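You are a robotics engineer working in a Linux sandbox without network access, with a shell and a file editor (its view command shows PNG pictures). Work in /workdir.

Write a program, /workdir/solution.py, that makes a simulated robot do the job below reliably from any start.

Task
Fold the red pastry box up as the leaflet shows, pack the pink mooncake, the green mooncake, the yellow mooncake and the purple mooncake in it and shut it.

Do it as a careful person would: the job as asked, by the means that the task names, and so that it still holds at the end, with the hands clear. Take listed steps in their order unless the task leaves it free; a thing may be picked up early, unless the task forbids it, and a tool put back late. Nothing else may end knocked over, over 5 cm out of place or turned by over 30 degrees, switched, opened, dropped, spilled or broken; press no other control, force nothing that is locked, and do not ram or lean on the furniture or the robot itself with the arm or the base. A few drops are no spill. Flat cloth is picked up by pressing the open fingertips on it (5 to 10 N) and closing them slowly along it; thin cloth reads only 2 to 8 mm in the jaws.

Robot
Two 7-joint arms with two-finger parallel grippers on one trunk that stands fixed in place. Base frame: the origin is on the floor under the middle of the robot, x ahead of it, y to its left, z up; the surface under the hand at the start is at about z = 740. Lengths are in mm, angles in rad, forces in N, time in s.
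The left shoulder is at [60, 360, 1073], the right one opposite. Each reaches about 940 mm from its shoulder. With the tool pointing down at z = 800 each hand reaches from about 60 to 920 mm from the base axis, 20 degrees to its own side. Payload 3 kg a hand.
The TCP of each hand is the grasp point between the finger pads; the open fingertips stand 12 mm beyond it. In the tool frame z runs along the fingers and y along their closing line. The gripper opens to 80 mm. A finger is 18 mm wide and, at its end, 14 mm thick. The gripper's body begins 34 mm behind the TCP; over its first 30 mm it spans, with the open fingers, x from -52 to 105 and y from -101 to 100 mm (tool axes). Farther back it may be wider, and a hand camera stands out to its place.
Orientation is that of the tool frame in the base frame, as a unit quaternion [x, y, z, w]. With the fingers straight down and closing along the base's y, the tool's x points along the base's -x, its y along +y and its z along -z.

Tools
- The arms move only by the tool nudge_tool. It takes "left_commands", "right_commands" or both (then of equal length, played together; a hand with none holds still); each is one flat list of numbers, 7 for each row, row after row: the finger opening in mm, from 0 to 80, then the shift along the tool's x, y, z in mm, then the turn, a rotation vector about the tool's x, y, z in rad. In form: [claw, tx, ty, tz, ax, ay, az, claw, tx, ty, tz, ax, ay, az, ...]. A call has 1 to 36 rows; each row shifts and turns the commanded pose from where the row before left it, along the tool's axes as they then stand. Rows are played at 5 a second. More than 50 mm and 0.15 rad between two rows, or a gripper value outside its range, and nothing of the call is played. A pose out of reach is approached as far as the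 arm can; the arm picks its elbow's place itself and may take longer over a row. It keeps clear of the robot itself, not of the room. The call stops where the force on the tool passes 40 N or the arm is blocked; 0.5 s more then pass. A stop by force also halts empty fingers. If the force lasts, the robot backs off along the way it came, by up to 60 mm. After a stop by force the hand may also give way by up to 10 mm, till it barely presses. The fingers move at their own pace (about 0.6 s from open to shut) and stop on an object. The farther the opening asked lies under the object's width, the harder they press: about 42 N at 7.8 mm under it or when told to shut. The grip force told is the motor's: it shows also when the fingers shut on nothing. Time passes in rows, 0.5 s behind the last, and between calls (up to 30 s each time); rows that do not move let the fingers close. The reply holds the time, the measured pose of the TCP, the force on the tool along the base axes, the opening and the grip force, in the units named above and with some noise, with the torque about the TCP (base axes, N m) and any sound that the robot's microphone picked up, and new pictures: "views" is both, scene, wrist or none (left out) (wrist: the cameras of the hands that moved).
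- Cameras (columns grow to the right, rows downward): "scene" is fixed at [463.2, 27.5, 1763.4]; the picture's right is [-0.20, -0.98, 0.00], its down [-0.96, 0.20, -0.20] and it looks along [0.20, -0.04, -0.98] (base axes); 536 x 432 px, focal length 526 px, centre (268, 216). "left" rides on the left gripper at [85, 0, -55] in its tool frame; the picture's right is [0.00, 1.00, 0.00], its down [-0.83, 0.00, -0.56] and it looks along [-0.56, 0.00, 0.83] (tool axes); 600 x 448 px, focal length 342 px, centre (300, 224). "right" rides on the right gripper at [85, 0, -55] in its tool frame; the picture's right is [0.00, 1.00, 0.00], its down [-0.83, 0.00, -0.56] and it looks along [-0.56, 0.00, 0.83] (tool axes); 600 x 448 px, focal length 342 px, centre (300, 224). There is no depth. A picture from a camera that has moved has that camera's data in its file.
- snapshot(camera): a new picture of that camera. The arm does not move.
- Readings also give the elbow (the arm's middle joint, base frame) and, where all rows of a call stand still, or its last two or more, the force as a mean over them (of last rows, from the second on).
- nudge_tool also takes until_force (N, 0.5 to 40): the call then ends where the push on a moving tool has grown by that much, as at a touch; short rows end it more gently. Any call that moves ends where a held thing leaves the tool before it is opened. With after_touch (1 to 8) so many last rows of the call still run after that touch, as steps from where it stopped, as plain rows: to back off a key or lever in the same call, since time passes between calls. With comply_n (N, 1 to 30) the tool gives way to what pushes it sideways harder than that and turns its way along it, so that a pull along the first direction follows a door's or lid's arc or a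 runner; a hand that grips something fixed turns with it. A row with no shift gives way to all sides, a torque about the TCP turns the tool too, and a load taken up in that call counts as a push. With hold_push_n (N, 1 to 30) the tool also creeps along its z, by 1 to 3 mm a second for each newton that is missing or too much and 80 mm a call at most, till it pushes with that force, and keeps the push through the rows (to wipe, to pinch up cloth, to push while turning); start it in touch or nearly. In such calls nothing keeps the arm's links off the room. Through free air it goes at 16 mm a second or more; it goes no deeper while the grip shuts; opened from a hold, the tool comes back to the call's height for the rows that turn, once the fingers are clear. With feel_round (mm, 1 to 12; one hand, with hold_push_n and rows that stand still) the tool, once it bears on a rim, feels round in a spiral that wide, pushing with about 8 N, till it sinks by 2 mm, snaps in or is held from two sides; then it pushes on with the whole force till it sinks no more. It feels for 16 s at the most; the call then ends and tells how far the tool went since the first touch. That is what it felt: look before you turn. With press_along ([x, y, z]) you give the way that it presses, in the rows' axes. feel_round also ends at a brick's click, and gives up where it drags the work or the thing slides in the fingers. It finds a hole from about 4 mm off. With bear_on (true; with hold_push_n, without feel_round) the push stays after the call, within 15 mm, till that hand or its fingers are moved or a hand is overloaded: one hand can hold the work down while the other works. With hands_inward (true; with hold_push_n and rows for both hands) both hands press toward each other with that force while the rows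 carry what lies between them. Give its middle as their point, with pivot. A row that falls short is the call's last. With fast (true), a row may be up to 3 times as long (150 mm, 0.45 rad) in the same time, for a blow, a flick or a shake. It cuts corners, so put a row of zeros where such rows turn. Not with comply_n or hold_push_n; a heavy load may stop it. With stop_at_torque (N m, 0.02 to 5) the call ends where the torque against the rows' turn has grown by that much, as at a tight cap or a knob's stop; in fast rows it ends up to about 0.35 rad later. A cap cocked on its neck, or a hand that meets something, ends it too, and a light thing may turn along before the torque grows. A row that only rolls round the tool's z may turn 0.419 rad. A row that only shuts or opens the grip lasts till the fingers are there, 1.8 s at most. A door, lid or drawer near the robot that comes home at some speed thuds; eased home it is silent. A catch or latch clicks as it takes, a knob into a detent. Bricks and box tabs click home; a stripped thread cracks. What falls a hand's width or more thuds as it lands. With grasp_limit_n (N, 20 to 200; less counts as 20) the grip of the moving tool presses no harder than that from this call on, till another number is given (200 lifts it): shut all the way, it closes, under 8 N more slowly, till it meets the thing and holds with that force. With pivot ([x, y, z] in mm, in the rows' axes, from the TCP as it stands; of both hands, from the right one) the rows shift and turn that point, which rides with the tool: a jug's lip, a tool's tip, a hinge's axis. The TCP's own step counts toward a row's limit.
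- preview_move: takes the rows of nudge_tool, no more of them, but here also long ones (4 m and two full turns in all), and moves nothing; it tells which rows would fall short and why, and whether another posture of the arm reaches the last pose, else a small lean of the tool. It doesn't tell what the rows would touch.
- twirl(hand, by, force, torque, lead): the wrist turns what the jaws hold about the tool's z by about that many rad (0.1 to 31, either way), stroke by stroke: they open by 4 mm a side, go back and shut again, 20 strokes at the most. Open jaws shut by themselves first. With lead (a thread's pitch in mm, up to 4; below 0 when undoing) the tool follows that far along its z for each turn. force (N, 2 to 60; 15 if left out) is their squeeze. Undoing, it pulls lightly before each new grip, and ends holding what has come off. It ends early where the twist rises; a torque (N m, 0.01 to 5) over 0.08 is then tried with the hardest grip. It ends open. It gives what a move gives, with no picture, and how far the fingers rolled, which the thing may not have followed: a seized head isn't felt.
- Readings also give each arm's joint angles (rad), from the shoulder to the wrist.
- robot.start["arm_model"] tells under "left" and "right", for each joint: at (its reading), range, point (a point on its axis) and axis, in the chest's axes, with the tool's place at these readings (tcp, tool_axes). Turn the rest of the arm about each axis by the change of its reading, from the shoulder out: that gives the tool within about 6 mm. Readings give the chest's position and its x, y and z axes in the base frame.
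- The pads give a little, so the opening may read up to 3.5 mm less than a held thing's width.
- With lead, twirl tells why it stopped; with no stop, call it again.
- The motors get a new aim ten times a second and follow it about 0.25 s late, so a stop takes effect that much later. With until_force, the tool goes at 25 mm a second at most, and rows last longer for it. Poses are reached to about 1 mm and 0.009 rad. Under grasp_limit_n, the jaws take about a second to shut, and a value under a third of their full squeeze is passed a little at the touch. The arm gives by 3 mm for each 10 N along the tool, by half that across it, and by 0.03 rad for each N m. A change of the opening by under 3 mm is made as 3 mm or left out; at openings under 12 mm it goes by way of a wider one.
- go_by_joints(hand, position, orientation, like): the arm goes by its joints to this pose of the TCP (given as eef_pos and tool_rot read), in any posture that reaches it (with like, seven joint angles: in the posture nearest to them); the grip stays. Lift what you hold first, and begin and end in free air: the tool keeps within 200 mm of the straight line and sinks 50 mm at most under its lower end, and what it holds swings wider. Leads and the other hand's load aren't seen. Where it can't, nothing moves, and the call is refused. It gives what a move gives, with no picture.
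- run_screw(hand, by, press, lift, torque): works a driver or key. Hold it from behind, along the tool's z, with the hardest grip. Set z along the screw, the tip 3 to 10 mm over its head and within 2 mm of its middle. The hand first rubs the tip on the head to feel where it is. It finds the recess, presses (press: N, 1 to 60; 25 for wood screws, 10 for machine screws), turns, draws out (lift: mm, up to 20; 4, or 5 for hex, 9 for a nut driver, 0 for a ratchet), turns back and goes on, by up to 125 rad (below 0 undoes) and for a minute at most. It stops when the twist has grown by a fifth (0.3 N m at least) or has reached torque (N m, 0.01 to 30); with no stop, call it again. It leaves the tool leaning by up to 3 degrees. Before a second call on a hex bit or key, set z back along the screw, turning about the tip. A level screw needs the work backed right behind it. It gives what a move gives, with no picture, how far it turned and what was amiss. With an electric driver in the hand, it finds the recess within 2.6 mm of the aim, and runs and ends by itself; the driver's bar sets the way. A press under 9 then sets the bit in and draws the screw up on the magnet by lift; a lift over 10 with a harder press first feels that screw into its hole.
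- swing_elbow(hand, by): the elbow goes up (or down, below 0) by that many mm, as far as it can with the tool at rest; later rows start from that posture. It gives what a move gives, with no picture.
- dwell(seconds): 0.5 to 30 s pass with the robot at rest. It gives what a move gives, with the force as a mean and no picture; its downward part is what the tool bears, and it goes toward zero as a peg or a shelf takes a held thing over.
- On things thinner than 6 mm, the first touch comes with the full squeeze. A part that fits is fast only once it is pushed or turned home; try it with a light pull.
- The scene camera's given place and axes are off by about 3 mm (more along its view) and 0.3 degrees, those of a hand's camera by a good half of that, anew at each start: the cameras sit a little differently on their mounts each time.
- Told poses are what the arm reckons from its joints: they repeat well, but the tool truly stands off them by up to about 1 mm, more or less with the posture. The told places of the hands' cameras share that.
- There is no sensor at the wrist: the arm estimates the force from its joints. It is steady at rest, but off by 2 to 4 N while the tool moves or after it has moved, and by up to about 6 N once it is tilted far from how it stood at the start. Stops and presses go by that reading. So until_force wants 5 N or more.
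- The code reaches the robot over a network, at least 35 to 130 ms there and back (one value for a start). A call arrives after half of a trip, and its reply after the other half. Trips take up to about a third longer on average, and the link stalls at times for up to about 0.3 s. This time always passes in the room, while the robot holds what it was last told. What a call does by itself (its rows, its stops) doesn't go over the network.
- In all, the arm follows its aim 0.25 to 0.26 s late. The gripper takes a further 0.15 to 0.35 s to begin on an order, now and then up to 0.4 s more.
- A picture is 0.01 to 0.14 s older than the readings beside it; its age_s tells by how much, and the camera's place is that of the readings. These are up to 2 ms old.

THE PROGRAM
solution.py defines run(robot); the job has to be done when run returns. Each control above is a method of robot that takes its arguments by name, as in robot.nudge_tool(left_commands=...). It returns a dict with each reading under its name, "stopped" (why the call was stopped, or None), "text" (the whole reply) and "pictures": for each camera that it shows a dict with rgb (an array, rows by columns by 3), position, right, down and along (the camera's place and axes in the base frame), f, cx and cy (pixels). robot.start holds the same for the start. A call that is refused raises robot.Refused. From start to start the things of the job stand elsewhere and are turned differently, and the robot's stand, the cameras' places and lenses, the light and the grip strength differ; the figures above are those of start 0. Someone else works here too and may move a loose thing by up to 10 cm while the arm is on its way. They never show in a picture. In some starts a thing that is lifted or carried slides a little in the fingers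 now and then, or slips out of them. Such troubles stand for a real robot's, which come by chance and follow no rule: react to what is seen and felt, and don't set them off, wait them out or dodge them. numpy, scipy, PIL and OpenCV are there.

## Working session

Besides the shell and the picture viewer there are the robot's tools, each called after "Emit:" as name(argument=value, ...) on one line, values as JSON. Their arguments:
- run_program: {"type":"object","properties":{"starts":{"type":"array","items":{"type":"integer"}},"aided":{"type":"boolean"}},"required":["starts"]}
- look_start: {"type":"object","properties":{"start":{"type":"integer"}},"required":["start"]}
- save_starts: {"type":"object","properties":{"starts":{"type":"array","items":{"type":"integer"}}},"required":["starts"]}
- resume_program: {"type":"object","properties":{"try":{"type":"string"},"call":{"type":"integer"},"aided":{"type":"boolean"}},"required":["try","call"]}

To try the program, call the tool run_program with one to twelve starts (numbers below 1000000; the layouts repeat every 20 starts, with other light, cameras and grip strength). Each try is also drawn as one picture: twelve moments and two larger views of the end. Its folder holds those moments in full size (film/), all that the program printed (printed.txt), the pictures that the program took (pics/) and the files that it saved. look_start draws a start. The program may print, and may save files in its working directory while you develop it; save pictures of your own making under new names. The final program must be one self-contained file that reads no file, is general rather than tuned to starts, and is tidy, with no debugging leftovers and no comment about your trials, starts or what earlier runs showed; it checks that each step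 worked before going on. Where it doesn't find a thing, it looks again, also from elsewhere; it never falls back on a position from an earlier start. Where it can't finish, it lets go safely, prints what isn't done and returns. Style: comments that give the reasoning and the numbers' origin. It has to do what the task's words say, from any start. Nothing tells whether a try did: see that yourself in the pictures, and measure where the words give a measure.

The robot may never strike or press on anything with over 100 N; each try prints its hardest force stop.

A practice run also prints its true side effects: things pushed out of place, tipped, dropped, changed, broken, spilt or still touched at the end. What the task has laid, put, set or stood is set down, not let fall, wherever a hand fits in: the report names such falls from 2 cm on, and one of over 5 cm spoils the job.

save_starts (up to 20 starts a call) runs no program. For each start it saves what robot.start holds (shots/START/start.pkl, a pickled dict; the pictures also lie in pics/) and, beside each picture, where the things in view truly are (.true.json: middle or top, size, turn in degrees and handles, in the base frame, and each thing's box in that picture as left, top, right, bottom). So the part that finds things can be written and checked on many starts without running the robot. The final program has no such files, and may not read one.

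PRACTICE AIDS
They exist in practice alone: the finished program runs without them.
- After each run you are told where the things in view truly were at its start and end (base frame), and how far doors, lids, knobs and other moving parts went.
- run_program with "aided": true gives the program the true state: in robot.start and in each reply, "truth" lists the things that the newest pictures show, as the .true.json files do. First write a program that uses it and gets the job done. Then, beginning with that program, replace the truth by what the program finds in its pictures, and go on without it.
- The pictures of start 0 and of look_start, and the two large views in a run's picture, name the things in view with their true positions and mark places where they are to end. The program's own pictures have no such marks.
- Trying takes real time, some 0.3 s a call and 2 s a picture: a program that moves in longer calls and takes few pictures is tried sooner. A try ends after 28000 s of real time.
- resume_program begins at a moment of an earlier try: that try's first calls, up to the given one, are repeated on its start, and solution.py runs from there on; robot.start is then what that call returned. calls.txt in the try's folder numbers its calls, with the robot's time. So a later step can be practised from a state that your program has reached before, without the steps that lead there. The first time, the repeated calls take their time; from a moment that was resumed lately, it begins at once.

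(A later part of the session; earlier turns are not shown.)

```bash
cd /workdir && ls && wc -l src/*.py && cat mk && cat src/a_model.py
```

```text
__pycache__
box.py
col.py
dev.py
ed.py
job.py
lastpics.py
lay.py
lg
lib0.py
lib1.py
lib2.py
mk
mock.py
mont.py
mp.py
outl.py
ov.py
pics
runs
shots
smoke.py
solution.py
src
st
start0
tc.py
tl.py
tr.py
tv.py
v
vis0.py
  186 src/a_model.py
  303 src/b_vision.py
  144 src/c_rig.py
  113 src/d_plan.py
  411 src/e_job.py
  279 src/f_pack.py
 1436 total
#!/bin/bash
cd /workdir; cat src/[a-f]_*.py > box.py; python3 -m pyflakes box.py 2>/dev/null; python3 -m py_compile box.py
"""Fold the red pastry box, pack the four mooncakes in it and shut it.

Lengths are in mm, forces in N and angles in degrees unless a name says otherwise.

Most places are given in the box's frame: its origin lies on the board under the middle of the
box's floor, u runs across the blank away from the robot, v along it toward the lid, z up.  The
hand on the lid's side is the "rear" hand, the other one the "front" hand.  As a rule one hand
holds the card down while the other folds it.
"""
from collections import namedtuple
from contextlib import suppress
from functools import partial

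import cv2
import numpy as np
from scipy.spatial import cKDTree
from scipy.spatial.transform import Rotation

HANDS = ("left", "right")
CAKES = ("pink", "green", "yellow", "purple")
Z = np.array([0.0, 0.0, 1.0])

# The room: the task gives the table's height, the rest is the size of the things on it.
TABLE_Z = 740.0
BOARD_Z = 749.0
BOARD_HALF = np.array([160.0, 380.0])
CAKE_RADIUS, CAKE_HEIGHT = 23.5, 22.0
CARD = 3.0
LEAFLET_HALF, LEAFLET_HEIGHT, LEAFLET_SLOPE = 210.0, 265.0, 0.51  # an A3 sheet that leans back by 27

# The gripper, from the robot's description: the tips stand 12 beyond the TCP, and a finger is 18
# wide and, pad included, 13.5 thick at its tip.
TIP, FINGER_HALF, FINGER = 12.0, 9.0, 13.5
SHOULDER = {"left": np.array([60.0, 360.0, 1073.0]), "right": np.array([60.0, -360.0, 1073.0])}
# The arm gives 3 mm for 10 N along the tool; pads and card add a little.
STIFFNESS = 2.6


class Trouble(Exception):
    """Something that keeps the present step from being finished."""


def sin(degrees):
    return np.sin(np.radians(degrees))


def cos(degrees):
    return np.cos(np.radians(degrees))


def unit(vector):
    return np.asarray(vector, float) / np.linalg.norm(vector)


def turned(rotvec_rad):
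    return Rotation.from_rotvec(np.asarray(rotvec_rad, float)).as_matrix()


def turn_between(first, second):
    """The rotation vector (rad, in the first one's axes) from one orientation to another."""
    return Rotation.from_matrix(first.T @ second).as_rotvec()


def wrapped(degrees):
    return (degrees + 180) % 360 - 180


def pointing_down(toward_camera):
    """The tool's axes with the fingers straight down and the camera on the given side."""
    x = unit(toward_camera)
    return np.column_stack([x, np.cross(-Z, x), -Z])


# ----------------------------------------------------------------------------------- the blank

Panel = namedtuple("Panel", "parent hinge outward outline")
Pose = namedtuple("Pose", "p R w")  # the TCP, the tool's axes and the opening

# The blank's creases and lengths, measured on its outline.
SIDE_U, WALL = 76.5, 53.0
EAR_V = 78.3
END_V = 81.5
INNER_END_V = -192.0
LID_V, LID = 134.7, 153.0
FLAP_V, FLAP = 287.6, 43.4
WING_U, WING = 72.0, 43.0
RIM = WALL + 1.5


def blank_panels():
    """Each panel with its parent, a point of its crease, the way it extends, and its outline."""
    def strip(half, v0, v1):
        return [(-half, v0), (half, v0), (half, v1), (-half, v1)]

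    panels = {
        "floor": Panel(None, None, None, strip(SIDE_U, -END_V, END_V)),
        "front wall": Panel("floor", (0, -END_V), (0, -1), strip(77.5, -134.5, -END_V)),
        "wall top": Panel("front wall", (0, -134.5), (0, -1), strip(74, -141.3, -134.5)),
        "inner wall": Panel("wall top", (0, -141.3), (0, -1),
                            [(-70.7, -191.7), (70.7, -191.7), (74, -141.3), (-74, -141.3)]),
        "back wall": Panel("floor", (0, END_V), (0, 1), strip(77.5, END_V, LID_V)),
        "lid": Panel("back wall", (0, LID_V), (0, 1), strip(72.5, LID_V, FLAP_V)),
        "flap": Panel("lid", (0, FLAP_V), (0, 1),
                      [(-67, FLAP_V), (67, FLAP_V), (55.5, 331.7), (-55.5, 331.7)]),
    }
    wall = [(SIDE_U, -79), (129.6, -79), (129.6, 79), (SIDE_U, 79)]
    ear = [(80, EAR_V), (127.3, EAR_V), (127.3, 118), (117, 137.6), (80, 137.6)]
    wing = [(WING_U, 141), (84.3, 146), (95, 156), (106.7, 172.7), (116.5, 192), (116.7, 263),
            (WING_U, 281)]
    for side, s in (("near", -1), ("far", 1)):
        panels[f"{side} wall"] = Panel("floor", (s * SIDE_U, 0), (s, 0),
                                       [(s * u, v) for u, v in wall])
        panels[f"{side} wing"] = Panel("lid", (s * WING_U, 0), (s, 0),
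                                       [(s * u, v) for u, v in wing])
        for end, e in (("front", -1), ("back", 1)):
            panels[f"{side} {end} ear"] = Panel(f"{side} wall", (0, e * EAR_V), (0, e),
                                                [(s * u, e * v) for u, v in ear])
    return panels


PANELS = blank_panels()
CREASES = [name for name, panel in PANELS.items() if panel.parent]
SLABS = {name: np.array([(u, v, z) for z in (0, CARD) for u, v in panel.outline], float)
         for name, panel in PANELS.items()}
SIDE_NAME = {-1: "near", 1: "far"}


class Frame:
    """A frame on the board: its origin, and the heading of its v axis in the base frame."""

    def __init__(self, x, y, heading):
        self.place = np.array([x, y, heading], float)
        self.origin = np.array([x, y, BOARD_Z])
        self.v = np.array([cos(heading), sin(heading), 0.0])
        self.u = np.cross(self.v, Z) * (1 if self.v[1] > 0 else -1)
        self.axes = np.array([self.u, self.v, Z])

    def way(self, u, v, z=0.0):
        return np.array([u, v, z]) @ self.axes

    def point(self, u, v, z=0.0):
        return self.origin + self.way(u, v, z)

    def local(self, points):
        return (np.asarray(points) - self.origin) @ self.axes.T


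class Box(Frame):
    """The box's place and the angles of its creases (0 is flat)."""

    def __init__(self, x, y, heading, angles=None):
        super().__init__(x, y, heading)
        self.angles = dict(angles or dict.fromkeys(CREASES, 0.0))
        self.rear, self.front = HANDS if self.v[1] > 0 else HANDS[::-1]

    def folded(self, angles):
        return Box(*self.place, {**self.angles, **angles})

    def shape(self):
        """The corners of every panel, in the box's frame."""
        moves, corners = {None: (np.eye(3), np.zeros(3))}, {}
        for name, panel in PANELS.items():
            R, t = moves[panel.parent]
            if panel.parent:
                out, angle = np.array([*panel.outward, 0.0]), self.angles[name]
                hinge = np.array([*panel.hinge, CARD / 2])
                fold = (np.eye(3) + (cos(angle) - 1) * (np.outer(out, out) + np.outer(Z, Z))
                        + sin(angle) * (np.outer(Z, out) - np.outer(out, Z)))
                R, t = R @ fold, t + R @ (hinge - fold @ hinge)
            moves[name] = R, t
            corners[name] = SLABS[name] @ R.T + t
        return corners

    def corners(self):
        """The corners of every panel, in the base frame."""
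        return {name: self.origin + c @ self.axes for name, c in self.shape().items()}

    def tool(self, camera, lean=(0, 0)):
        """The tool's axes, fingers down: its camera toward (u, v), its wrist leant to (u, v)."""
        return turned(np.radians(np.cross(Z, self.way(*lean)))) @ pointing_down(self.way(*camera))

    def pose(self, place, R, w=0.0, at=(0, 0, TIP)):
        """The pose that puts the tool's point `at` on the box's point `place`."""
        return Pose(self.point(*place) - R @ np.array(at, float), R, w)
```

```bash
cd /workdir && cat src/b_vision.py
```

```text
# -------------------------------------------------------------------------------------- seeing

# Colours as (ln R/G, ln G/B), which shade and exposure leave alone.  A camera's cast shifts all
# of them by up to 0.07; the nearest two lie 0.23 apart.
COLOURS = {"card": (1.04, 0.22), "board": (0.18, 0.32), "table": (0.31, 0.51), "grey": (0.05, 0.07),
           "pink": (0.50, 0.02), "green": (-0.10, 0.61), "yellow": (0.24, 0.90),
           "purple": (0.32, -0.28)}
CARD_EDGE = 0.57  # ln R/G of a pixel that is half card and half board
# A camera's "mount" says how it is off: its place (mm) and its axes (rad) as it sees them, and
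# the x and y by which its arm's reckoning is off.  The spreads are from the robot's description.
MOUNT_SPREAD = {"scene": [3, 3, 6] + [0.005] * 3 + [0.01] * 2,
                **dict.fromkeys(HANDS, [1.7] * 3 + [0.003] * 3 + [0.7] * 2)}


class View:
    """A picture with its camera and the colours of its pixels."""

    def __init__(self, camera, picture, mount):
        self.camera, self.mount = camera, mount
        self.eye = np.array(picture["position"], float)
        self.axes = np.array([picture[k] for k in ("right", "down", "along")], float)
        self.f = picture["f"]
        self.centre = np.array([picture["cx"], picture["cy"]]) - 0.5
        rgb = cv2.GaussianBlur(np.asarray(picture["rgb"], np.float32), (0, 0), 0.7)
        log = np.log(rgb + 2)
        self.chroma = log[..., :2] - log[..., 1:]
        off = np.stack([np.linalg.norm(self.chroma - np.float32(c), axis=2)
                        for c in COLOURS.values()])
        # Very dark pixels have no colour to speak of.
        self.kind = np.where(rgb.max(axis=2) > 28, off.argmin(axis=0), list(COLOURS).index("grey"))
        self.size = self.kind.shape

    def shows(self, *colours):
        return np.isin(self.kind, [list(COLOURS).index(c) for c in colours])

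    def project(self, points, mount=None):
        mount = self.mount if mount is None else mount
        q = (np.asarray(points) - self.eye - [*mount[6:], 0]) @ self.axes.T
        q = q + mount[:3] + np.cross(mount[3:6], q)
        return self.centre + self.f * q[..., :2] / np.maximum(q[..., 2:], 15)

    def at_height(self, pixels, z):
        """The points at height z that these pixels show."""
        q = (np.asarray(pixels, float) - self.centre) / self.f
        q = np.concatenate([q, np.ones_like(q[..., :1])], axis=-1)
        rays = (q - np.cross(self.mount[3:6], q)) @ self.axes
        eye = self.eye + [*self.mount[6:], 0] - self.mount[:3] @ self.axes
        return eye + rays * (z - eye[2]) / np.minimum(rays[..., 2:], -1e-3)

    def silhouette(self, corners):
        mask = np.zeros(self.size, np.uint8)
        for points in corners.values():
            hull = cv2.convexHull(np.round(self.project(points) * 8).astype(np.int32))
            cv2.fillConvexPoly(mask, hull, 1, shift=3)
        return mask


def sample(image, pixels):
    """The image's values at these pixels (rows by columns by 2); 0 outside it."""
    pixels = np.asarray(pixels, np.float32)
    return cv2.remap(np.asarray(image, np.float32), pixels[..., 0], pixels[..., 1], cv2.INTER_LINEAR)


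def ground(middle, half, cell):
    """A square grid of points on the board's plane; its rows run along x."""
    steps = np.arange(-half, half + 1) * cell
    x, y = np.meshgrid(middle[0] + steps, middle[1] + steps, indexing="ij")
    return np.dstack([x, y, np.full_like(x, BOARD_Z)])


def best_match(maps, templates, headings, grid):
    """The place and heading where the templates agree best with the maps, and how well."""
    best = (-np.inf,)
    for heading in headings:
        shapes = templates(heading)
        score = sum(cv2.matchTemplate(m, t, cv2.TM_CCORR) for m, t in zip(maps, shapes))
        if score.max() > best[0]:
            row, column = np.unravel_index(score.argmax(), score.shape)
            half = len(shapes[0]) // 2
            best = (score.max(), *grid[row + half, column + half, :2], heading)
    return best[1:]


def search_box(views, guess, shift, headings):
    """The box's rough place, up to `shift` from the guess, by its shadow on the board's plane."""
    cell, half = 4.0, 100
    grid = ground(guess.origin, half + int(shift / cell), cell)
    maps = [sample(1.0 * v.shows("card") - v.shows("board", "table"), v.project(grid))
            for v in views]

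    def templates(heading):
        corners = Box(*guess.place[:2], heading, guess.angles).corners().values()
        shadows = []
        for view in views:
            shadow = np.zeros((2 * half + 1,) * 2, np.float32)
            for c in corners:
                cast = view.eye + (c - view.eye) * (BOARD_Z - view.eye[2]) / (c[:, 2:] - view.eye[2])
                cells = (cast - guess.origin)[:, 1::-1] / cell + half
                cv2.fillConvexPoly(shadow, cv2.convexHull(np.round(cells).astype(np.int32)), 1)
            shadows.append(shadow)
        return shadows

    return Box(*best_match(maps, templates, headings, grid), guess.angles)


def outline_points(view, box):
    """Points every 5 mm along the box's silhouette, each a share of the way between two corners."""
    corners = box.corners()
    mask = view.silhouette(corners)
    first, ends, shares, normals = 0, [], [], []
    for points in corners.values():
        pixels = view.project(points)
        hull = cv2.convexHull(pixels.astype(np.float32), returnPoints=False)[:, 0]
        for a, b in zip(hull, np.roll(hull, 1)):
            count = int(np.linalg.norm(points[a] - points[b]) / 5)
            along = pixels[b] - pixels[a]
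            if count and np.linalg.norm(along) > 3:
                normal = unit([along[1], -along[0]])
                normal *= np.sign(normal @ (pixels[a] + pixels[b] - 2 * pixels.mean(axis=0))) or 1
                ends += [(first + a, first + b)] * count
                shares += list((np.arange(count) + 0.5) / count)
                normals += [normal] * count
        first += len(points)
    ends, shares, normals = np.array(ends), np.array(shares)[:, None], np.array(normals)
    every = np.vstack(list(corners.values()))
    pixels = view.project(every[ends[:, 0]] * (1 - shares) + every[ends[:, 1]] * shares)
    beside = pixels[:, None] + normals[:, None] * np.array([2.0, 4.5])[:, None]
    free = (sample(1 - mask, beside) > 0.9).all(axis=1)
    return ends[free], shares[free], normals[free], pixels[free]


def card_edges(view, pixels, normals, reach):
    """How far along its normal each pixel is from where card gives way to wood; else nan."""
    steps = np.arange(-reach - 3, reach + 3.5, 0.5)
    lines = pixels[:, None] + normals[:, None] * steps[:, None]
    red = sample(view.chroma[..., 0], lines) - CARD_EDGE
    wood = sample(view.shows("board", "table"), lines) > 0.5
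    a, b = red[:, 6:-7], red[:, 7:-6]
    edge = (a > 0) & (b <= 0) & (red[:, 2:-11] > 0.1) & wood[:, 13:]
    offsets = np.where(edge, steps[6:-7] + 0.5 * a / np.maximum(a - b, 1e-6), np.inf)
    nearest = offsets[np.arange(len(pixels)), np.abs(offsets).argmin(axis=1)]
    return np.where(np.isfinite(nearest), nearest, np.nan)


def fit_box(views, box, creases=(), calibrate=False):
    """Fit the box's silhouette to the card's edges in the pictures.

    The box's place and the named creases are free; with `calibrate` so are the cameras' mounts,
    which the views share with all later ones.  Returns the box and the number of edge points
    that agree with it.
    """
    mounts = {v.camera: v.mount for v in views} if calibrate else {}
    count = 3 + len(creases)
    start = np.concatenate([box.place, [box.angles[c] for c in creases], np.zeros(8 * len(mounts))])
    spread = np.concatenate([[50, 50, 20], [8] * len(creases), *[MOUNT_SPREAD[c] for c in mounts]])

    def unpack(x):
        return (Box(*x[:3], {**box.angles, **dict(zip(creases, x[3:count]))}),
                dict(zip(mounts, x[count:].reshape(-1, 8))))

    def predicted(x, found):
        model, own = unpack(x)
        every = np.vstack(list(model.corners().values()))
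        return np.concatenate([
            (view.project(every[ends[:, 0]] * (1 - shares) + every[ends[:, 1]] * shares,
                          own.get(view.camera)) * normals).sum(axis=1)
            for view, ends, shares, normals in found])

    x, agreeing = start.copy(), 0
    for reach in (14, 12, 9, 6, 4, 3, 3):
        found, misses = [], []
        for view in views:
            ends, shares, normals, pixels = outline_points(view, unpack(x)[0])
            if len(pixels):
                offsets = card_edges(view, pixels, normals, reach)
                seen = ~np.isnan(offsets)
                found.append((view, ends[seen], shares[seen], normals[seen]))
                misses += list(offsets[seen])
        if len(misses) < 30:
            return box, 0
        misses, now = np.array(misses), predicted(x, found)
        slopes = np.column_stack([(predicted(x + nudge, found) - now) * 100
                                  for nudge in np.diag(spread / 100)])
        # Neighbouring points share their errors, so each counts as if it were good to 1.5 pixels.
        weights = 1 / (1 + (misses / (reach / 3)) ** 2) / 1.5 ** 2
        x = x + spread * np.linalg.solve(slopes.T * weights @ slopes + np.eye(len(x)),
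                                         slopes.T @ (weights * misses) - (x - start) / spread)
        for camera, mount in unpack(x)[1].items():
            mounts[camera][:] = mount
        agreeing = int((np.abs(misses) < 1.5).sum())
    return unpack(x)[0], agreeing


def likeliest_angle(views, box, crease):
    """The crease's angle whose silhouette covers most card and least wood."""
    maps = [1.0 * v.shows("card") - v.shows("board", "table") for v in views]
    angles = np.arange(-70 if crease.endswith(" ear") else 0, 125, 4)
    scores = np.array([sum((v.silhouette(box.folded({crease: a}).corners()) * m).sum()
                           for v, m in zip(views, maps)) for a in angles])
    # Among angles that the pictures can't tell apart, the one nearest to the model's is taken.
    return float(angles[np.argmax(scores - 3 * np.abs(angles - box.angles[crease]))])


def find_board(views, box):
    """The board: the pale oblong on the orange table, somewhere under the blank."""
    cell, half = 3.0, 150
    grid = ground(box.point(0, 70), half + 50, cell)
    pale = np.zeros(grid.shape[:2], np.float32)
    for view in views:
        pixels = view.project(grid)
        wood = sample(view.shows("board", "table"), pixels) > 0.99
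        if wood.sum() > 2000:
            # Parting the two woods in each picture by itself takes its colour cast out.
            tint = sample(view.chroma.sum(axis=2), pixels)
            level = np.mean(np.percentile(tint[wood], [8, 70]))
            pale += wood * np.clip((level - tint) / 0.08, -1, 1)

    def templates(heading):
        frame = Frame(*box.point(0, 70)[:2], heading)
        out = (np.abs(frame.local(ground(frame.origin, half, cell))[..., :2]) - BOARD_HALF).max(axis=2)
        return [np.float32(np.clip(-out / cell, -1, 1) * (np.abs(out) < 20))]

    heading = box.place[2]
    for turns in (np.arange(-36, 37, 2), np.arange(-2, 2.1, 0.4)):
        x, y, heading = best_match([pale], templates, heading + turns, grid)
    return Frame(x, y, heading)


def find_leaflet(views, board):
    """The middle of the leaflet's foot: the sheet hides the table that shows all round it."""
    heights, along = np.arange(15, 170, 30), np.arange(-180, 181, 40)
    sheet, table = [], []
    for inset, points in ((-7, sheet), (7, table)):
        points += [(h * LEAFLET_SLOPE, s * (LEAFLET_HALF + inset), h) for h in heights for s in (-1, 1)]
        points += [(-inset * LEAFLET_SLOPE, v, 7) if inset < 0 else (-inset, v, 0) for v in along]
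    probes = np.array(sheet + table) + [0, 0, TABLE_Z - BOARD_Z]
    u, v = np.meshgrid(BOARD_HALF[0] + np.arange(10, 160, 4), np.arange(-300, 301, 5))
    feet = board.origin + u.reshape(-1, 1) * board.u + v.reshape(-1, 1) * board.v
    best = (-np.inf,)
    for heading in board.place[2] + np.arange(-20, 21, 2):
        points, score = feet[:, None] + probes @ Frame(0, 0, heading).axes, 0
        for view in views:
            pixels = view.project(points)
            orange = sample(cv2.blur(np.float32(view.shows("table")), (5, 5)), pixels)
            other = sample(cv2.blur(np.float32(~view.shows("table")), (5, 5)), pixels)
            score = score + (orange[:, len(sheet):] * other[:, :len(sheet)]).sum(axis=1)
        if score.max() > best[0]:
            best = (score.max(), *feet[score.argmax(), :2], heading)
    if best[0] < len(sheet) / 2:  # not seen: keep as far from it as if it stood at the board's edge
        return Frame(*board.point(BOARD_HALF[0] + 25, 0)[:2], board.place[2])
    return Frame(*best[1:])


def cake_seat(board, place):
    """How a cake rests at this place: the height of its middle, and the axis it tips about.

    One whose middle is beyond the board's edge leans from that edge down to the table.
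    """
    local = board.local(place)[:2]
    beyond = np.abs(local) - BOARD_HALF
    edge = beyond.argmax()
    height = np.interp(beyond[edge], [0, 20, 26, 30], [0, -4, -5, TABLE_Z - BOARD_Z])
    tips = -6 < beyond[edge] < 30
    return BOARD_Z + CAKE_HEIGHT / 2 + height, board.axes[1 - edge] if tips else None


def cake_silhouette(view, middle, up=Z):
    ring = np.arange(0, 360, 15)
    across = unit(np.cross(up, [0.6, 0.8, 0.0]))
    rim = CAKE_RADIUS * (np.outer(cos(ring), across) + np.outer(sin(ring), np.cross(up, across)))
    return view.project(np.vstack([middle + rim + up * s * CAKE_HEIGHT / 2 for s in (-1, 1)]))


def find_cake(view, colour, board, leaflet, height_at):
    """Where this picture shows the cake's middle and what share of it is in sight; else None."""
    mask = cv2.morphologyEx(view.shows(colour).astype(np.uint8), cv2.MORPH_OPEN, np.ones((3, 3)))
    # The leaflet's drawings have pink in them.
    sheet = np.array([leaflet.point(h * LEAFLET_SLOPE, v, h + TABLE_Z - BOARD_Z)
                      for h in np.linspace(22, LEAFLET_HEIGHT, 6)
                      for v in np.linspace(-LEAFLET_HALF, LEAFLET_HALF, 12)])
    sheet = sheet[(sheet - view.eye) @ view.axes[2] > 30]
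    if len(sheet) > 2:
        mask &= 1 - view.silhouette({"leaflet": sheet})
    best = None
    for contour in cv2.findContours(mask, cv2.RETR_EXTERNAL, cv2.CHAIN_APPROX_SIMPLE)[0]:
        if cv2.contourArea(contour) < 60:
            continue
        seen = cv2.moments(cv2.convexHull(contour))
        target = np.array([seen["m10"], seen["m01"]]) / seen["m00"]
        middle, aim = view.at_height(target, BOARD_Z + CAKE_HEIGHT / 2), target
        if (np.abs(board.local(middle)[:2]) - BOARD_HALF).max() > 220:
            continue
        # In perspective a silhouette's centroid lies a little off the middle's picture.
        for _ in range(3):
            middle = view.at_height(aim, height_at(middle))
            due = cv2.moments(cv2.convexHull(np.float32(cake_silhouette(view, middle))))
            aim = aim + target - np.array([due["m10"], due["m01"]]) / due["m00"]
        share = (cv2.contourArea(contour) + cv2.arcLength(contour, True) / 2) / due["m00"]
        if 0.3 < share < 1.4 and (best is None or abs(share - 1) < abs(best[1] - 1)):
            best = middle, share
    return best
```

```bash
cd /workdir && cat src/c_rig.py src/d_plan.py
```

```text
# -------------------------------------------------------------------------------------- moving

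def twist(hand, pose):
    """How far the wrist is turned from the middle of its range, which ends at about 164."""
    x, _, z = pose.R.T
    level_x = x - (z - Z) * x[2] / (z[2] - 1)
    arm = pose.p - SHOULDER[hand]
    turn = np.degrees(np.arctan2(-level_x[1], -level_x[0]) - np.arctan2(arm[1], arm[0]))
    return wrapped(turn + (45 if hand == "left" else -45))


def stretch(hand, p, z_axis):
    """How far the arm is stretched with its TCP at p; straight, it measures 719.

    The wrist's middle lies 210 behind the TCP and 88 off the tool's axis.
    """
    wrist = p - 210 * z_axis - SHOULDER[hand]
    along = (wrist * z_axis).sum(axis=-1)
    return np.hypot(along, np.sqrt((wrist ** 2).sum(axis=-1) - along ** 2) - 88)


class Rig:
    """The two arms, moved by absolute poses, and the cameras."""

    def __init__(self, robot):
        self.robot, self.reply, self.heard = robot, robot.start, ""
        self.mounts = {camera: np.zeros(8) for camera in MOUNT_SPREAD}
        # The rows are relative to the commanded pose, which differs from the measured one in touch.
        self.aim = {h: self.measured(h)._replace(w=80.0) for h in HANDS}

    def measured(self, hand):
        return Pose(np.add(self.reply[f"{hand}_eef_pos"], [*self.mounts[hand][6:], 0]),
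                    Rotation.from_quat(self.reply[f"{hand}_tool_rot"]).as_matrix(),
                    self.reply[f"{hand}_width"])

    def force(self, hand):
        return np.array(self.reply[f"{hand}_wrist_force"], float)

    def give(self, hand):
        """How far the hand is held back from its commanded place."""
        return self.measured(hand).p - self.aim[hand].p

    def settle(self, hand):
        self.aim[hand] = self.measured(hand)._replace(w=self.aim[hand].w)

    def view(self, camera):
        return View(camera, self.robot.snapshot(camera=camera)["pictures"][camera],
                    self.mounts[camera])

    def dwell(self, seconds):
        self.reply = self.robot.dwell(seconds=seconds)

    def steps(self, paths, step):
        """The paths cut into rows of at most `step` mm and 0.13 rad: a pose for each hand."""
        last, rows = self.aim, []
        for poses in zip(*paths.values()):
            goal = dict(zip(paths, poses))
            shift = {h: goal[h].p - last[h].p for h in goal}
            turn = {h: turn_between(last[h].R, goal[h].R) for h in goal}
            count = int(max(max(np.linalg.norm(shift[h]) / step, np.linalg.norm(turn[h]) / 0.13)
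                            for h in goal) - 1e-6) + 1
            rows += [{h: Pose(last[h].p + shift[h] * k, last[h].R @ turned(turn[h] * k), goal[h].w)
                      for h in goal} for k in np.arange(1, count + 1) / count]
            last = goal
        return rows

    def play(self, paths, step=40.0, **options):
        """Move the hands together through their equally long lists of poses."""
        rows = self.steps(paths, step)
        while rows:
            batch, rows = rows[:36], rows[36:]
            before, commands = dict(self.aim), {f"{h}_commands": [] for h in paths}
            for row in batch:
                for h, pose in row.items():
                    was, self.aim[h] = self.aim[h], pose
                    commands[f"{h}_commands"] += [float(x) for x in (
                        pose.w, *was.R.T @ (pose.p - was.p), *turn_between(was.R, pose.R))]
            try:
                self.reply = self.robot.nudge_tool(**commands, **options)
            except self.robot.Refused as refusal:
                self.aim = before
                raise Trouble(str(refusal)) from refusal
            self.heard += str(self.reply.get("heard") or "")
            stop = self.reply["stopped"]
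            if stop:
                for h in HANDS:
                    self.settle(h)
                if "left the tool" not in stop:
                    raise Trouble(stop)
                # A light grip can set this stop off with nothing lost, so the rest of the way is
                # played; the callers look at what they hold.
                h = next(iter(paths))
                done = int(np.argmin([np.linalg.norm(row[h].p - self.aim[h].p) for row in batch]))
                rest = batch[done + 1:] + rows
                rows = self.steps({h: [row[h] for row in rest] for h in paths}, step)

    def move(self, hand, *poses, step=40.0, **options):
        self.play({hand: poses}, step, **options)

    def raised(self, hand, z):
        """The hand's pose with its TCP where fingertips at least z over the board would put it."""
        p, R, w = self.aim[hand]
        return Pose(np.array([p[0], p[1], max(p[2], BOARD_Z + TIP + z)]), R, w)

    def travel(self, goals, clear=80.0):
        """Go through free air, the fingertips at least `clear` over the board, and check it."""
        paths = {}
        for hand, goal in goals.items():
            here = self.raised(hand, clear)
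            over = Pose(np.array([*goal.p[:2], max(goal.p[2], BOARD_Z + TIP + clear)]), *goal[1:])
            # The wrist can't turn through its stop, so the turn is laid out the way round it allows.
            roll = np.radians(twist(hand, over) - twist(hand, here))
            lean = turn_between(turned(Z * roll) @ here.R, over.R)
            paths[hand] = [here] + [Pose(here.p + (over.p - here.p) * k,
                                         turned(Z * roll * k) @ here.R @ turned(lean * k), goal.w)
                                    for k in (1 / 3, 2 / 3, 1)] + [goal] * 2
        self.play(paths, step=30)
        for hand, goal in goals.items():
            if (np.linalg.norm(self.give(hand)) > 8
                    or np.linalg.norm(turn_between(goal.R, self.measured(hand).R)) > 0.06):
                self.settle(hand)
                raise Trouble(f"the {hand} hand did not get where it was sent")
            # In free air the measured pose is the commanded one: this drops the reckoning's drift.
            self.settle(hand)

    def hold(self, hand, pose, force, sideways=np.zeros(3)):
        """Press the fingertips down on the card at this pose, and leave them pressing."""
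        p, R, w = pose
        self.move(hand, Pose(p + 5 * Z, R, w), step=15)
        # Pressed down, the arm creeps outward; aiming a little back keeps the card in place.
        back = unit((SHOULDER[hand] - p) * [1, 1, 0])
        self.move(hand, Pose(p + (0.3 * back - Z) * 0.6 * force / STIFFNESS, R, w), step=4)
        lack = self.force(hand) - (force * Z - sideways)
        self.move(hand, Pose(self.aim[hand].p + lack / STIFFNESS, R, w))
        if self.force(hand)[2] < force / 2:
            raise Trouble("the holding hand found nothing to press on")

    def release(self, hand, clear=80.0):
        """Take the load off first, so that the arm's spring doesn't push the card aside."""
        _, R, w = self.aim[hand]
        self.move(hand, Pose(self.measured(hand).p + 2 * Z, R, w), step=15)
        self.move(hand, self.raised(hand, clear), step=20)


# ------------------------------------------------------------------------------------ planning

LONGEST_STRETCH = 690.0  # 29 short of the straight arm, so that it can still press and follow
CAKE_OPEN = 64.0         # 8 to spare on each side of a cake
DRAG_V = 205.0           # where the rear hand takes the box along: the middle of the lid


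def hand_points(pose, spacing=10.0):
    """Points all over the hand at this pose."""
    side = pose.w / 2 + FINGER
    # Each part's bounds in the tool's x and y, and over the fingertips; the fingers widen upward.
    parts = [(-9, 9, side - FINGER, side + 4, 0, 16), (-9, 9, side - FINGER, side + 13, 16, 46),
             (-31, 31, 0, 101, 46, 110), (-52, 0, 0, 45, 57, 200), (0, 113, 0, 30, 59, 95)]
    points = []
    for part in parts:
        x, y, h = np.meshgrid(*[np.linspace(a, b, int((b - a) / spacing) + 2)
                                for a, b in zip(part[::2], part[1::2])])
        points += [np.column_stack([x.ravel(), s * y.ravel(), TIP - h.ravel()]) for s in (-1, 1)]
    return pose.p + np.vstack(points) @ pose.R.T


def card_points(box, lowest=-np.inf):
    """Points along the edges of all panels and across them, in the box's frame."""
    share = np.linspace(0, 1, 24)[:, None, None, None]
    points = np.vstack([(c[:, None] * share + c * (1 - share)).reshape(-1, 3)
                        for c in box.shape().values()])
    return np.unique(np.round(points[points[:, 2] > lowest] / 2) * 2, axis=0)


def leaflet_gap(leaflet, points):
    """How far the points stay in front of the leaflet, beside it or over it."""
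    u, v, z = np.moveaxis(leaflet.local(points), -1, 0)
    height = z + BOARD_Z - TABLE_Z
    return np.maximum.reduce([(height * LEAFLET_SLOPE - u) / np.hypot(1, LEAFLET_SLOPE),
                              np.abs(v) - LEAFLET_HALF, height - LEAFLET_HEIGHT])


def plan_place(box, board, leaflet, cakes, poses, on_board):
    """Where to slide the box so that the hands can take these poses; None if it may stay.

    The hands must reach them and keep off the cakes and the leaflet, the points `on_board` must
    lie 12 inside the board's edge, which would catch a fingertip, and the card must pass all cakes
    on its way.  The answer is a shift (u + iv) of the lid's middle and a turn (rad) about it.
    """
    square = np.angle(complex(board.u @ box.u, board.u @ box.v))
    turns = [0, square / 2, *(square + np.radians(np.arange(-12, 13, 4)))]
    du, dv, turn = [a.ravel() for a in np.meshgrid(np.arange(-120, 81, 4), np.arange(-150, 151, 10), turns)]
    shift, pivot = du + 1j * dv, 1j * DRAG_V

    def placed(points):
        points = np.asarray(points, float)
        flat = pivot + shift[:, None] + np.exp(1j * turn[:, None]) * (points @ [1, 1j, 0] - pivot)
        return box.origin + np.dstack([flat.real, flat.imag, points[:, 2] + 0 * flat.real]) @ box.axes

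    def cake_gaps(points, share):
        """The gaps between these points, carried that share of the way, and each cake."""
        flat = (box.local(cakes) @ [1, 1j, 0] - pivot - share * shift[:, None])
        flat = flat * np.exp(-1j * share * turn[:, None]) + pivot
        return cKDTree(points[:, :2]).query(np.dstack([flat.real, flat.imag]))[0] - CAKE_RADIUS

    def inside(points):
        return (BOARD_HALF - np.abs(board.local(placed(points))[..., :2])).min(axis=2)

    # Each column of `spare` is how much room is left over for one demand.
    spare = [inside([(u, v, 0) for u in (-70, 70) for v in (-END_V, FLAP_V)])]
    if on_board:
        spare.append(inside([(u, v, 0) for u, v in on_board]) - 12)
    card = low = card_points(box)
    for hand, pose in poses:
        tcp, wrist = np.moveaxis(placed(box.local([pose.p, pose.p - pose.R[:, 2]])), 1, 0)
        spare.append(LONGEST_STRETCH - stretch(hand, tcp, tcp - wrist)[:, None])
        corners = box.local(hand_points(pose, np.inf))
        spare.append(leaflet_gap(leaflet, placed(corners)).min(axis=1, keepdims=True) - 8)
        points = box.local(hand_points(pose))
        # A cake that leans on the board's edge stands 30 high.
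        low = np.vstack([low, points[points[:, 2] < 31]])
    if len(cakes):
        spare.append(cake_gaps(low, 1) - 5)
        at_first = np.minimum(cake_gaps(card, 0), 6)
        passing = np.min([cake_gaps(card, k / 8) for k in range(1, 8)], axis=0) - at_first
        spare.append(np.where(passing < -1, 3 * passing, np.inf))
    spare = np.hstack(spare)
    lack = np.maximum(-spare, 0).sum(axis=1)
    stay = np.argmin(np.abs(shift) + np.abs(turn))
    # A slide ends a few mm off, so a place with 6 to spare is worth some way; so is lying square.
    best = np.argmin(10 * lack + np.maximum(6 - spare, 0).sum(axis=1) + 0.05 * np.abs(shift)
                     + 10 * np.abs(turn - square))
    return (shift[best], turn[best]) if lack[best] < lack[stay] - 1 else None


def plan_grasp(hand, cake, axis, box, leaflet, others):
    """The pose over the cake's middle that keeps the hand farthest from all else, and its merit.

    A cake that tips about `axis` has upright sides only where that axis comes out.
    """
    card = cKDTree(box.origin + card_points(box, lowest=5) @ box.axes)
    base = 0 if axis is None else np.degrees(np.arctan2(axis[1], axis[0])) + 90
    best = (-np.inf, None)
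    for turn in range(0, 360, 10):
        R = pointing_down([cos(base + turn), sin(base + turn), 0])
        pose = Pose(cake + TIP * Z, R, CAKE_OPEN)
        points = hand_points(pose)
        gaps = [card.query(points)[0].min() - 2, leaflet_gap(leaflet, points).min() - 4, 10]
        for other in others:
            gaps.append(np.maximum(np.linalg.norm((points - other)[:, :2], axis=1) - CAKE_RADIUS,
                                   points[:, 2] - other[2] - 20).min())
        merit = (min(gaps) - max(abs(twist(hand, pose)) - 150, 0) - abs(twist(hand, pose)) / 100
                 - max(stretch(hand, pose.p, -Z) - LONGEST_STRETCH, 0)
                 - (0 if axis is None else 25 * abs(sin(turn))))
        best = max(best, (merit, pose), key=lambda pair: pair[0])
    return best
```

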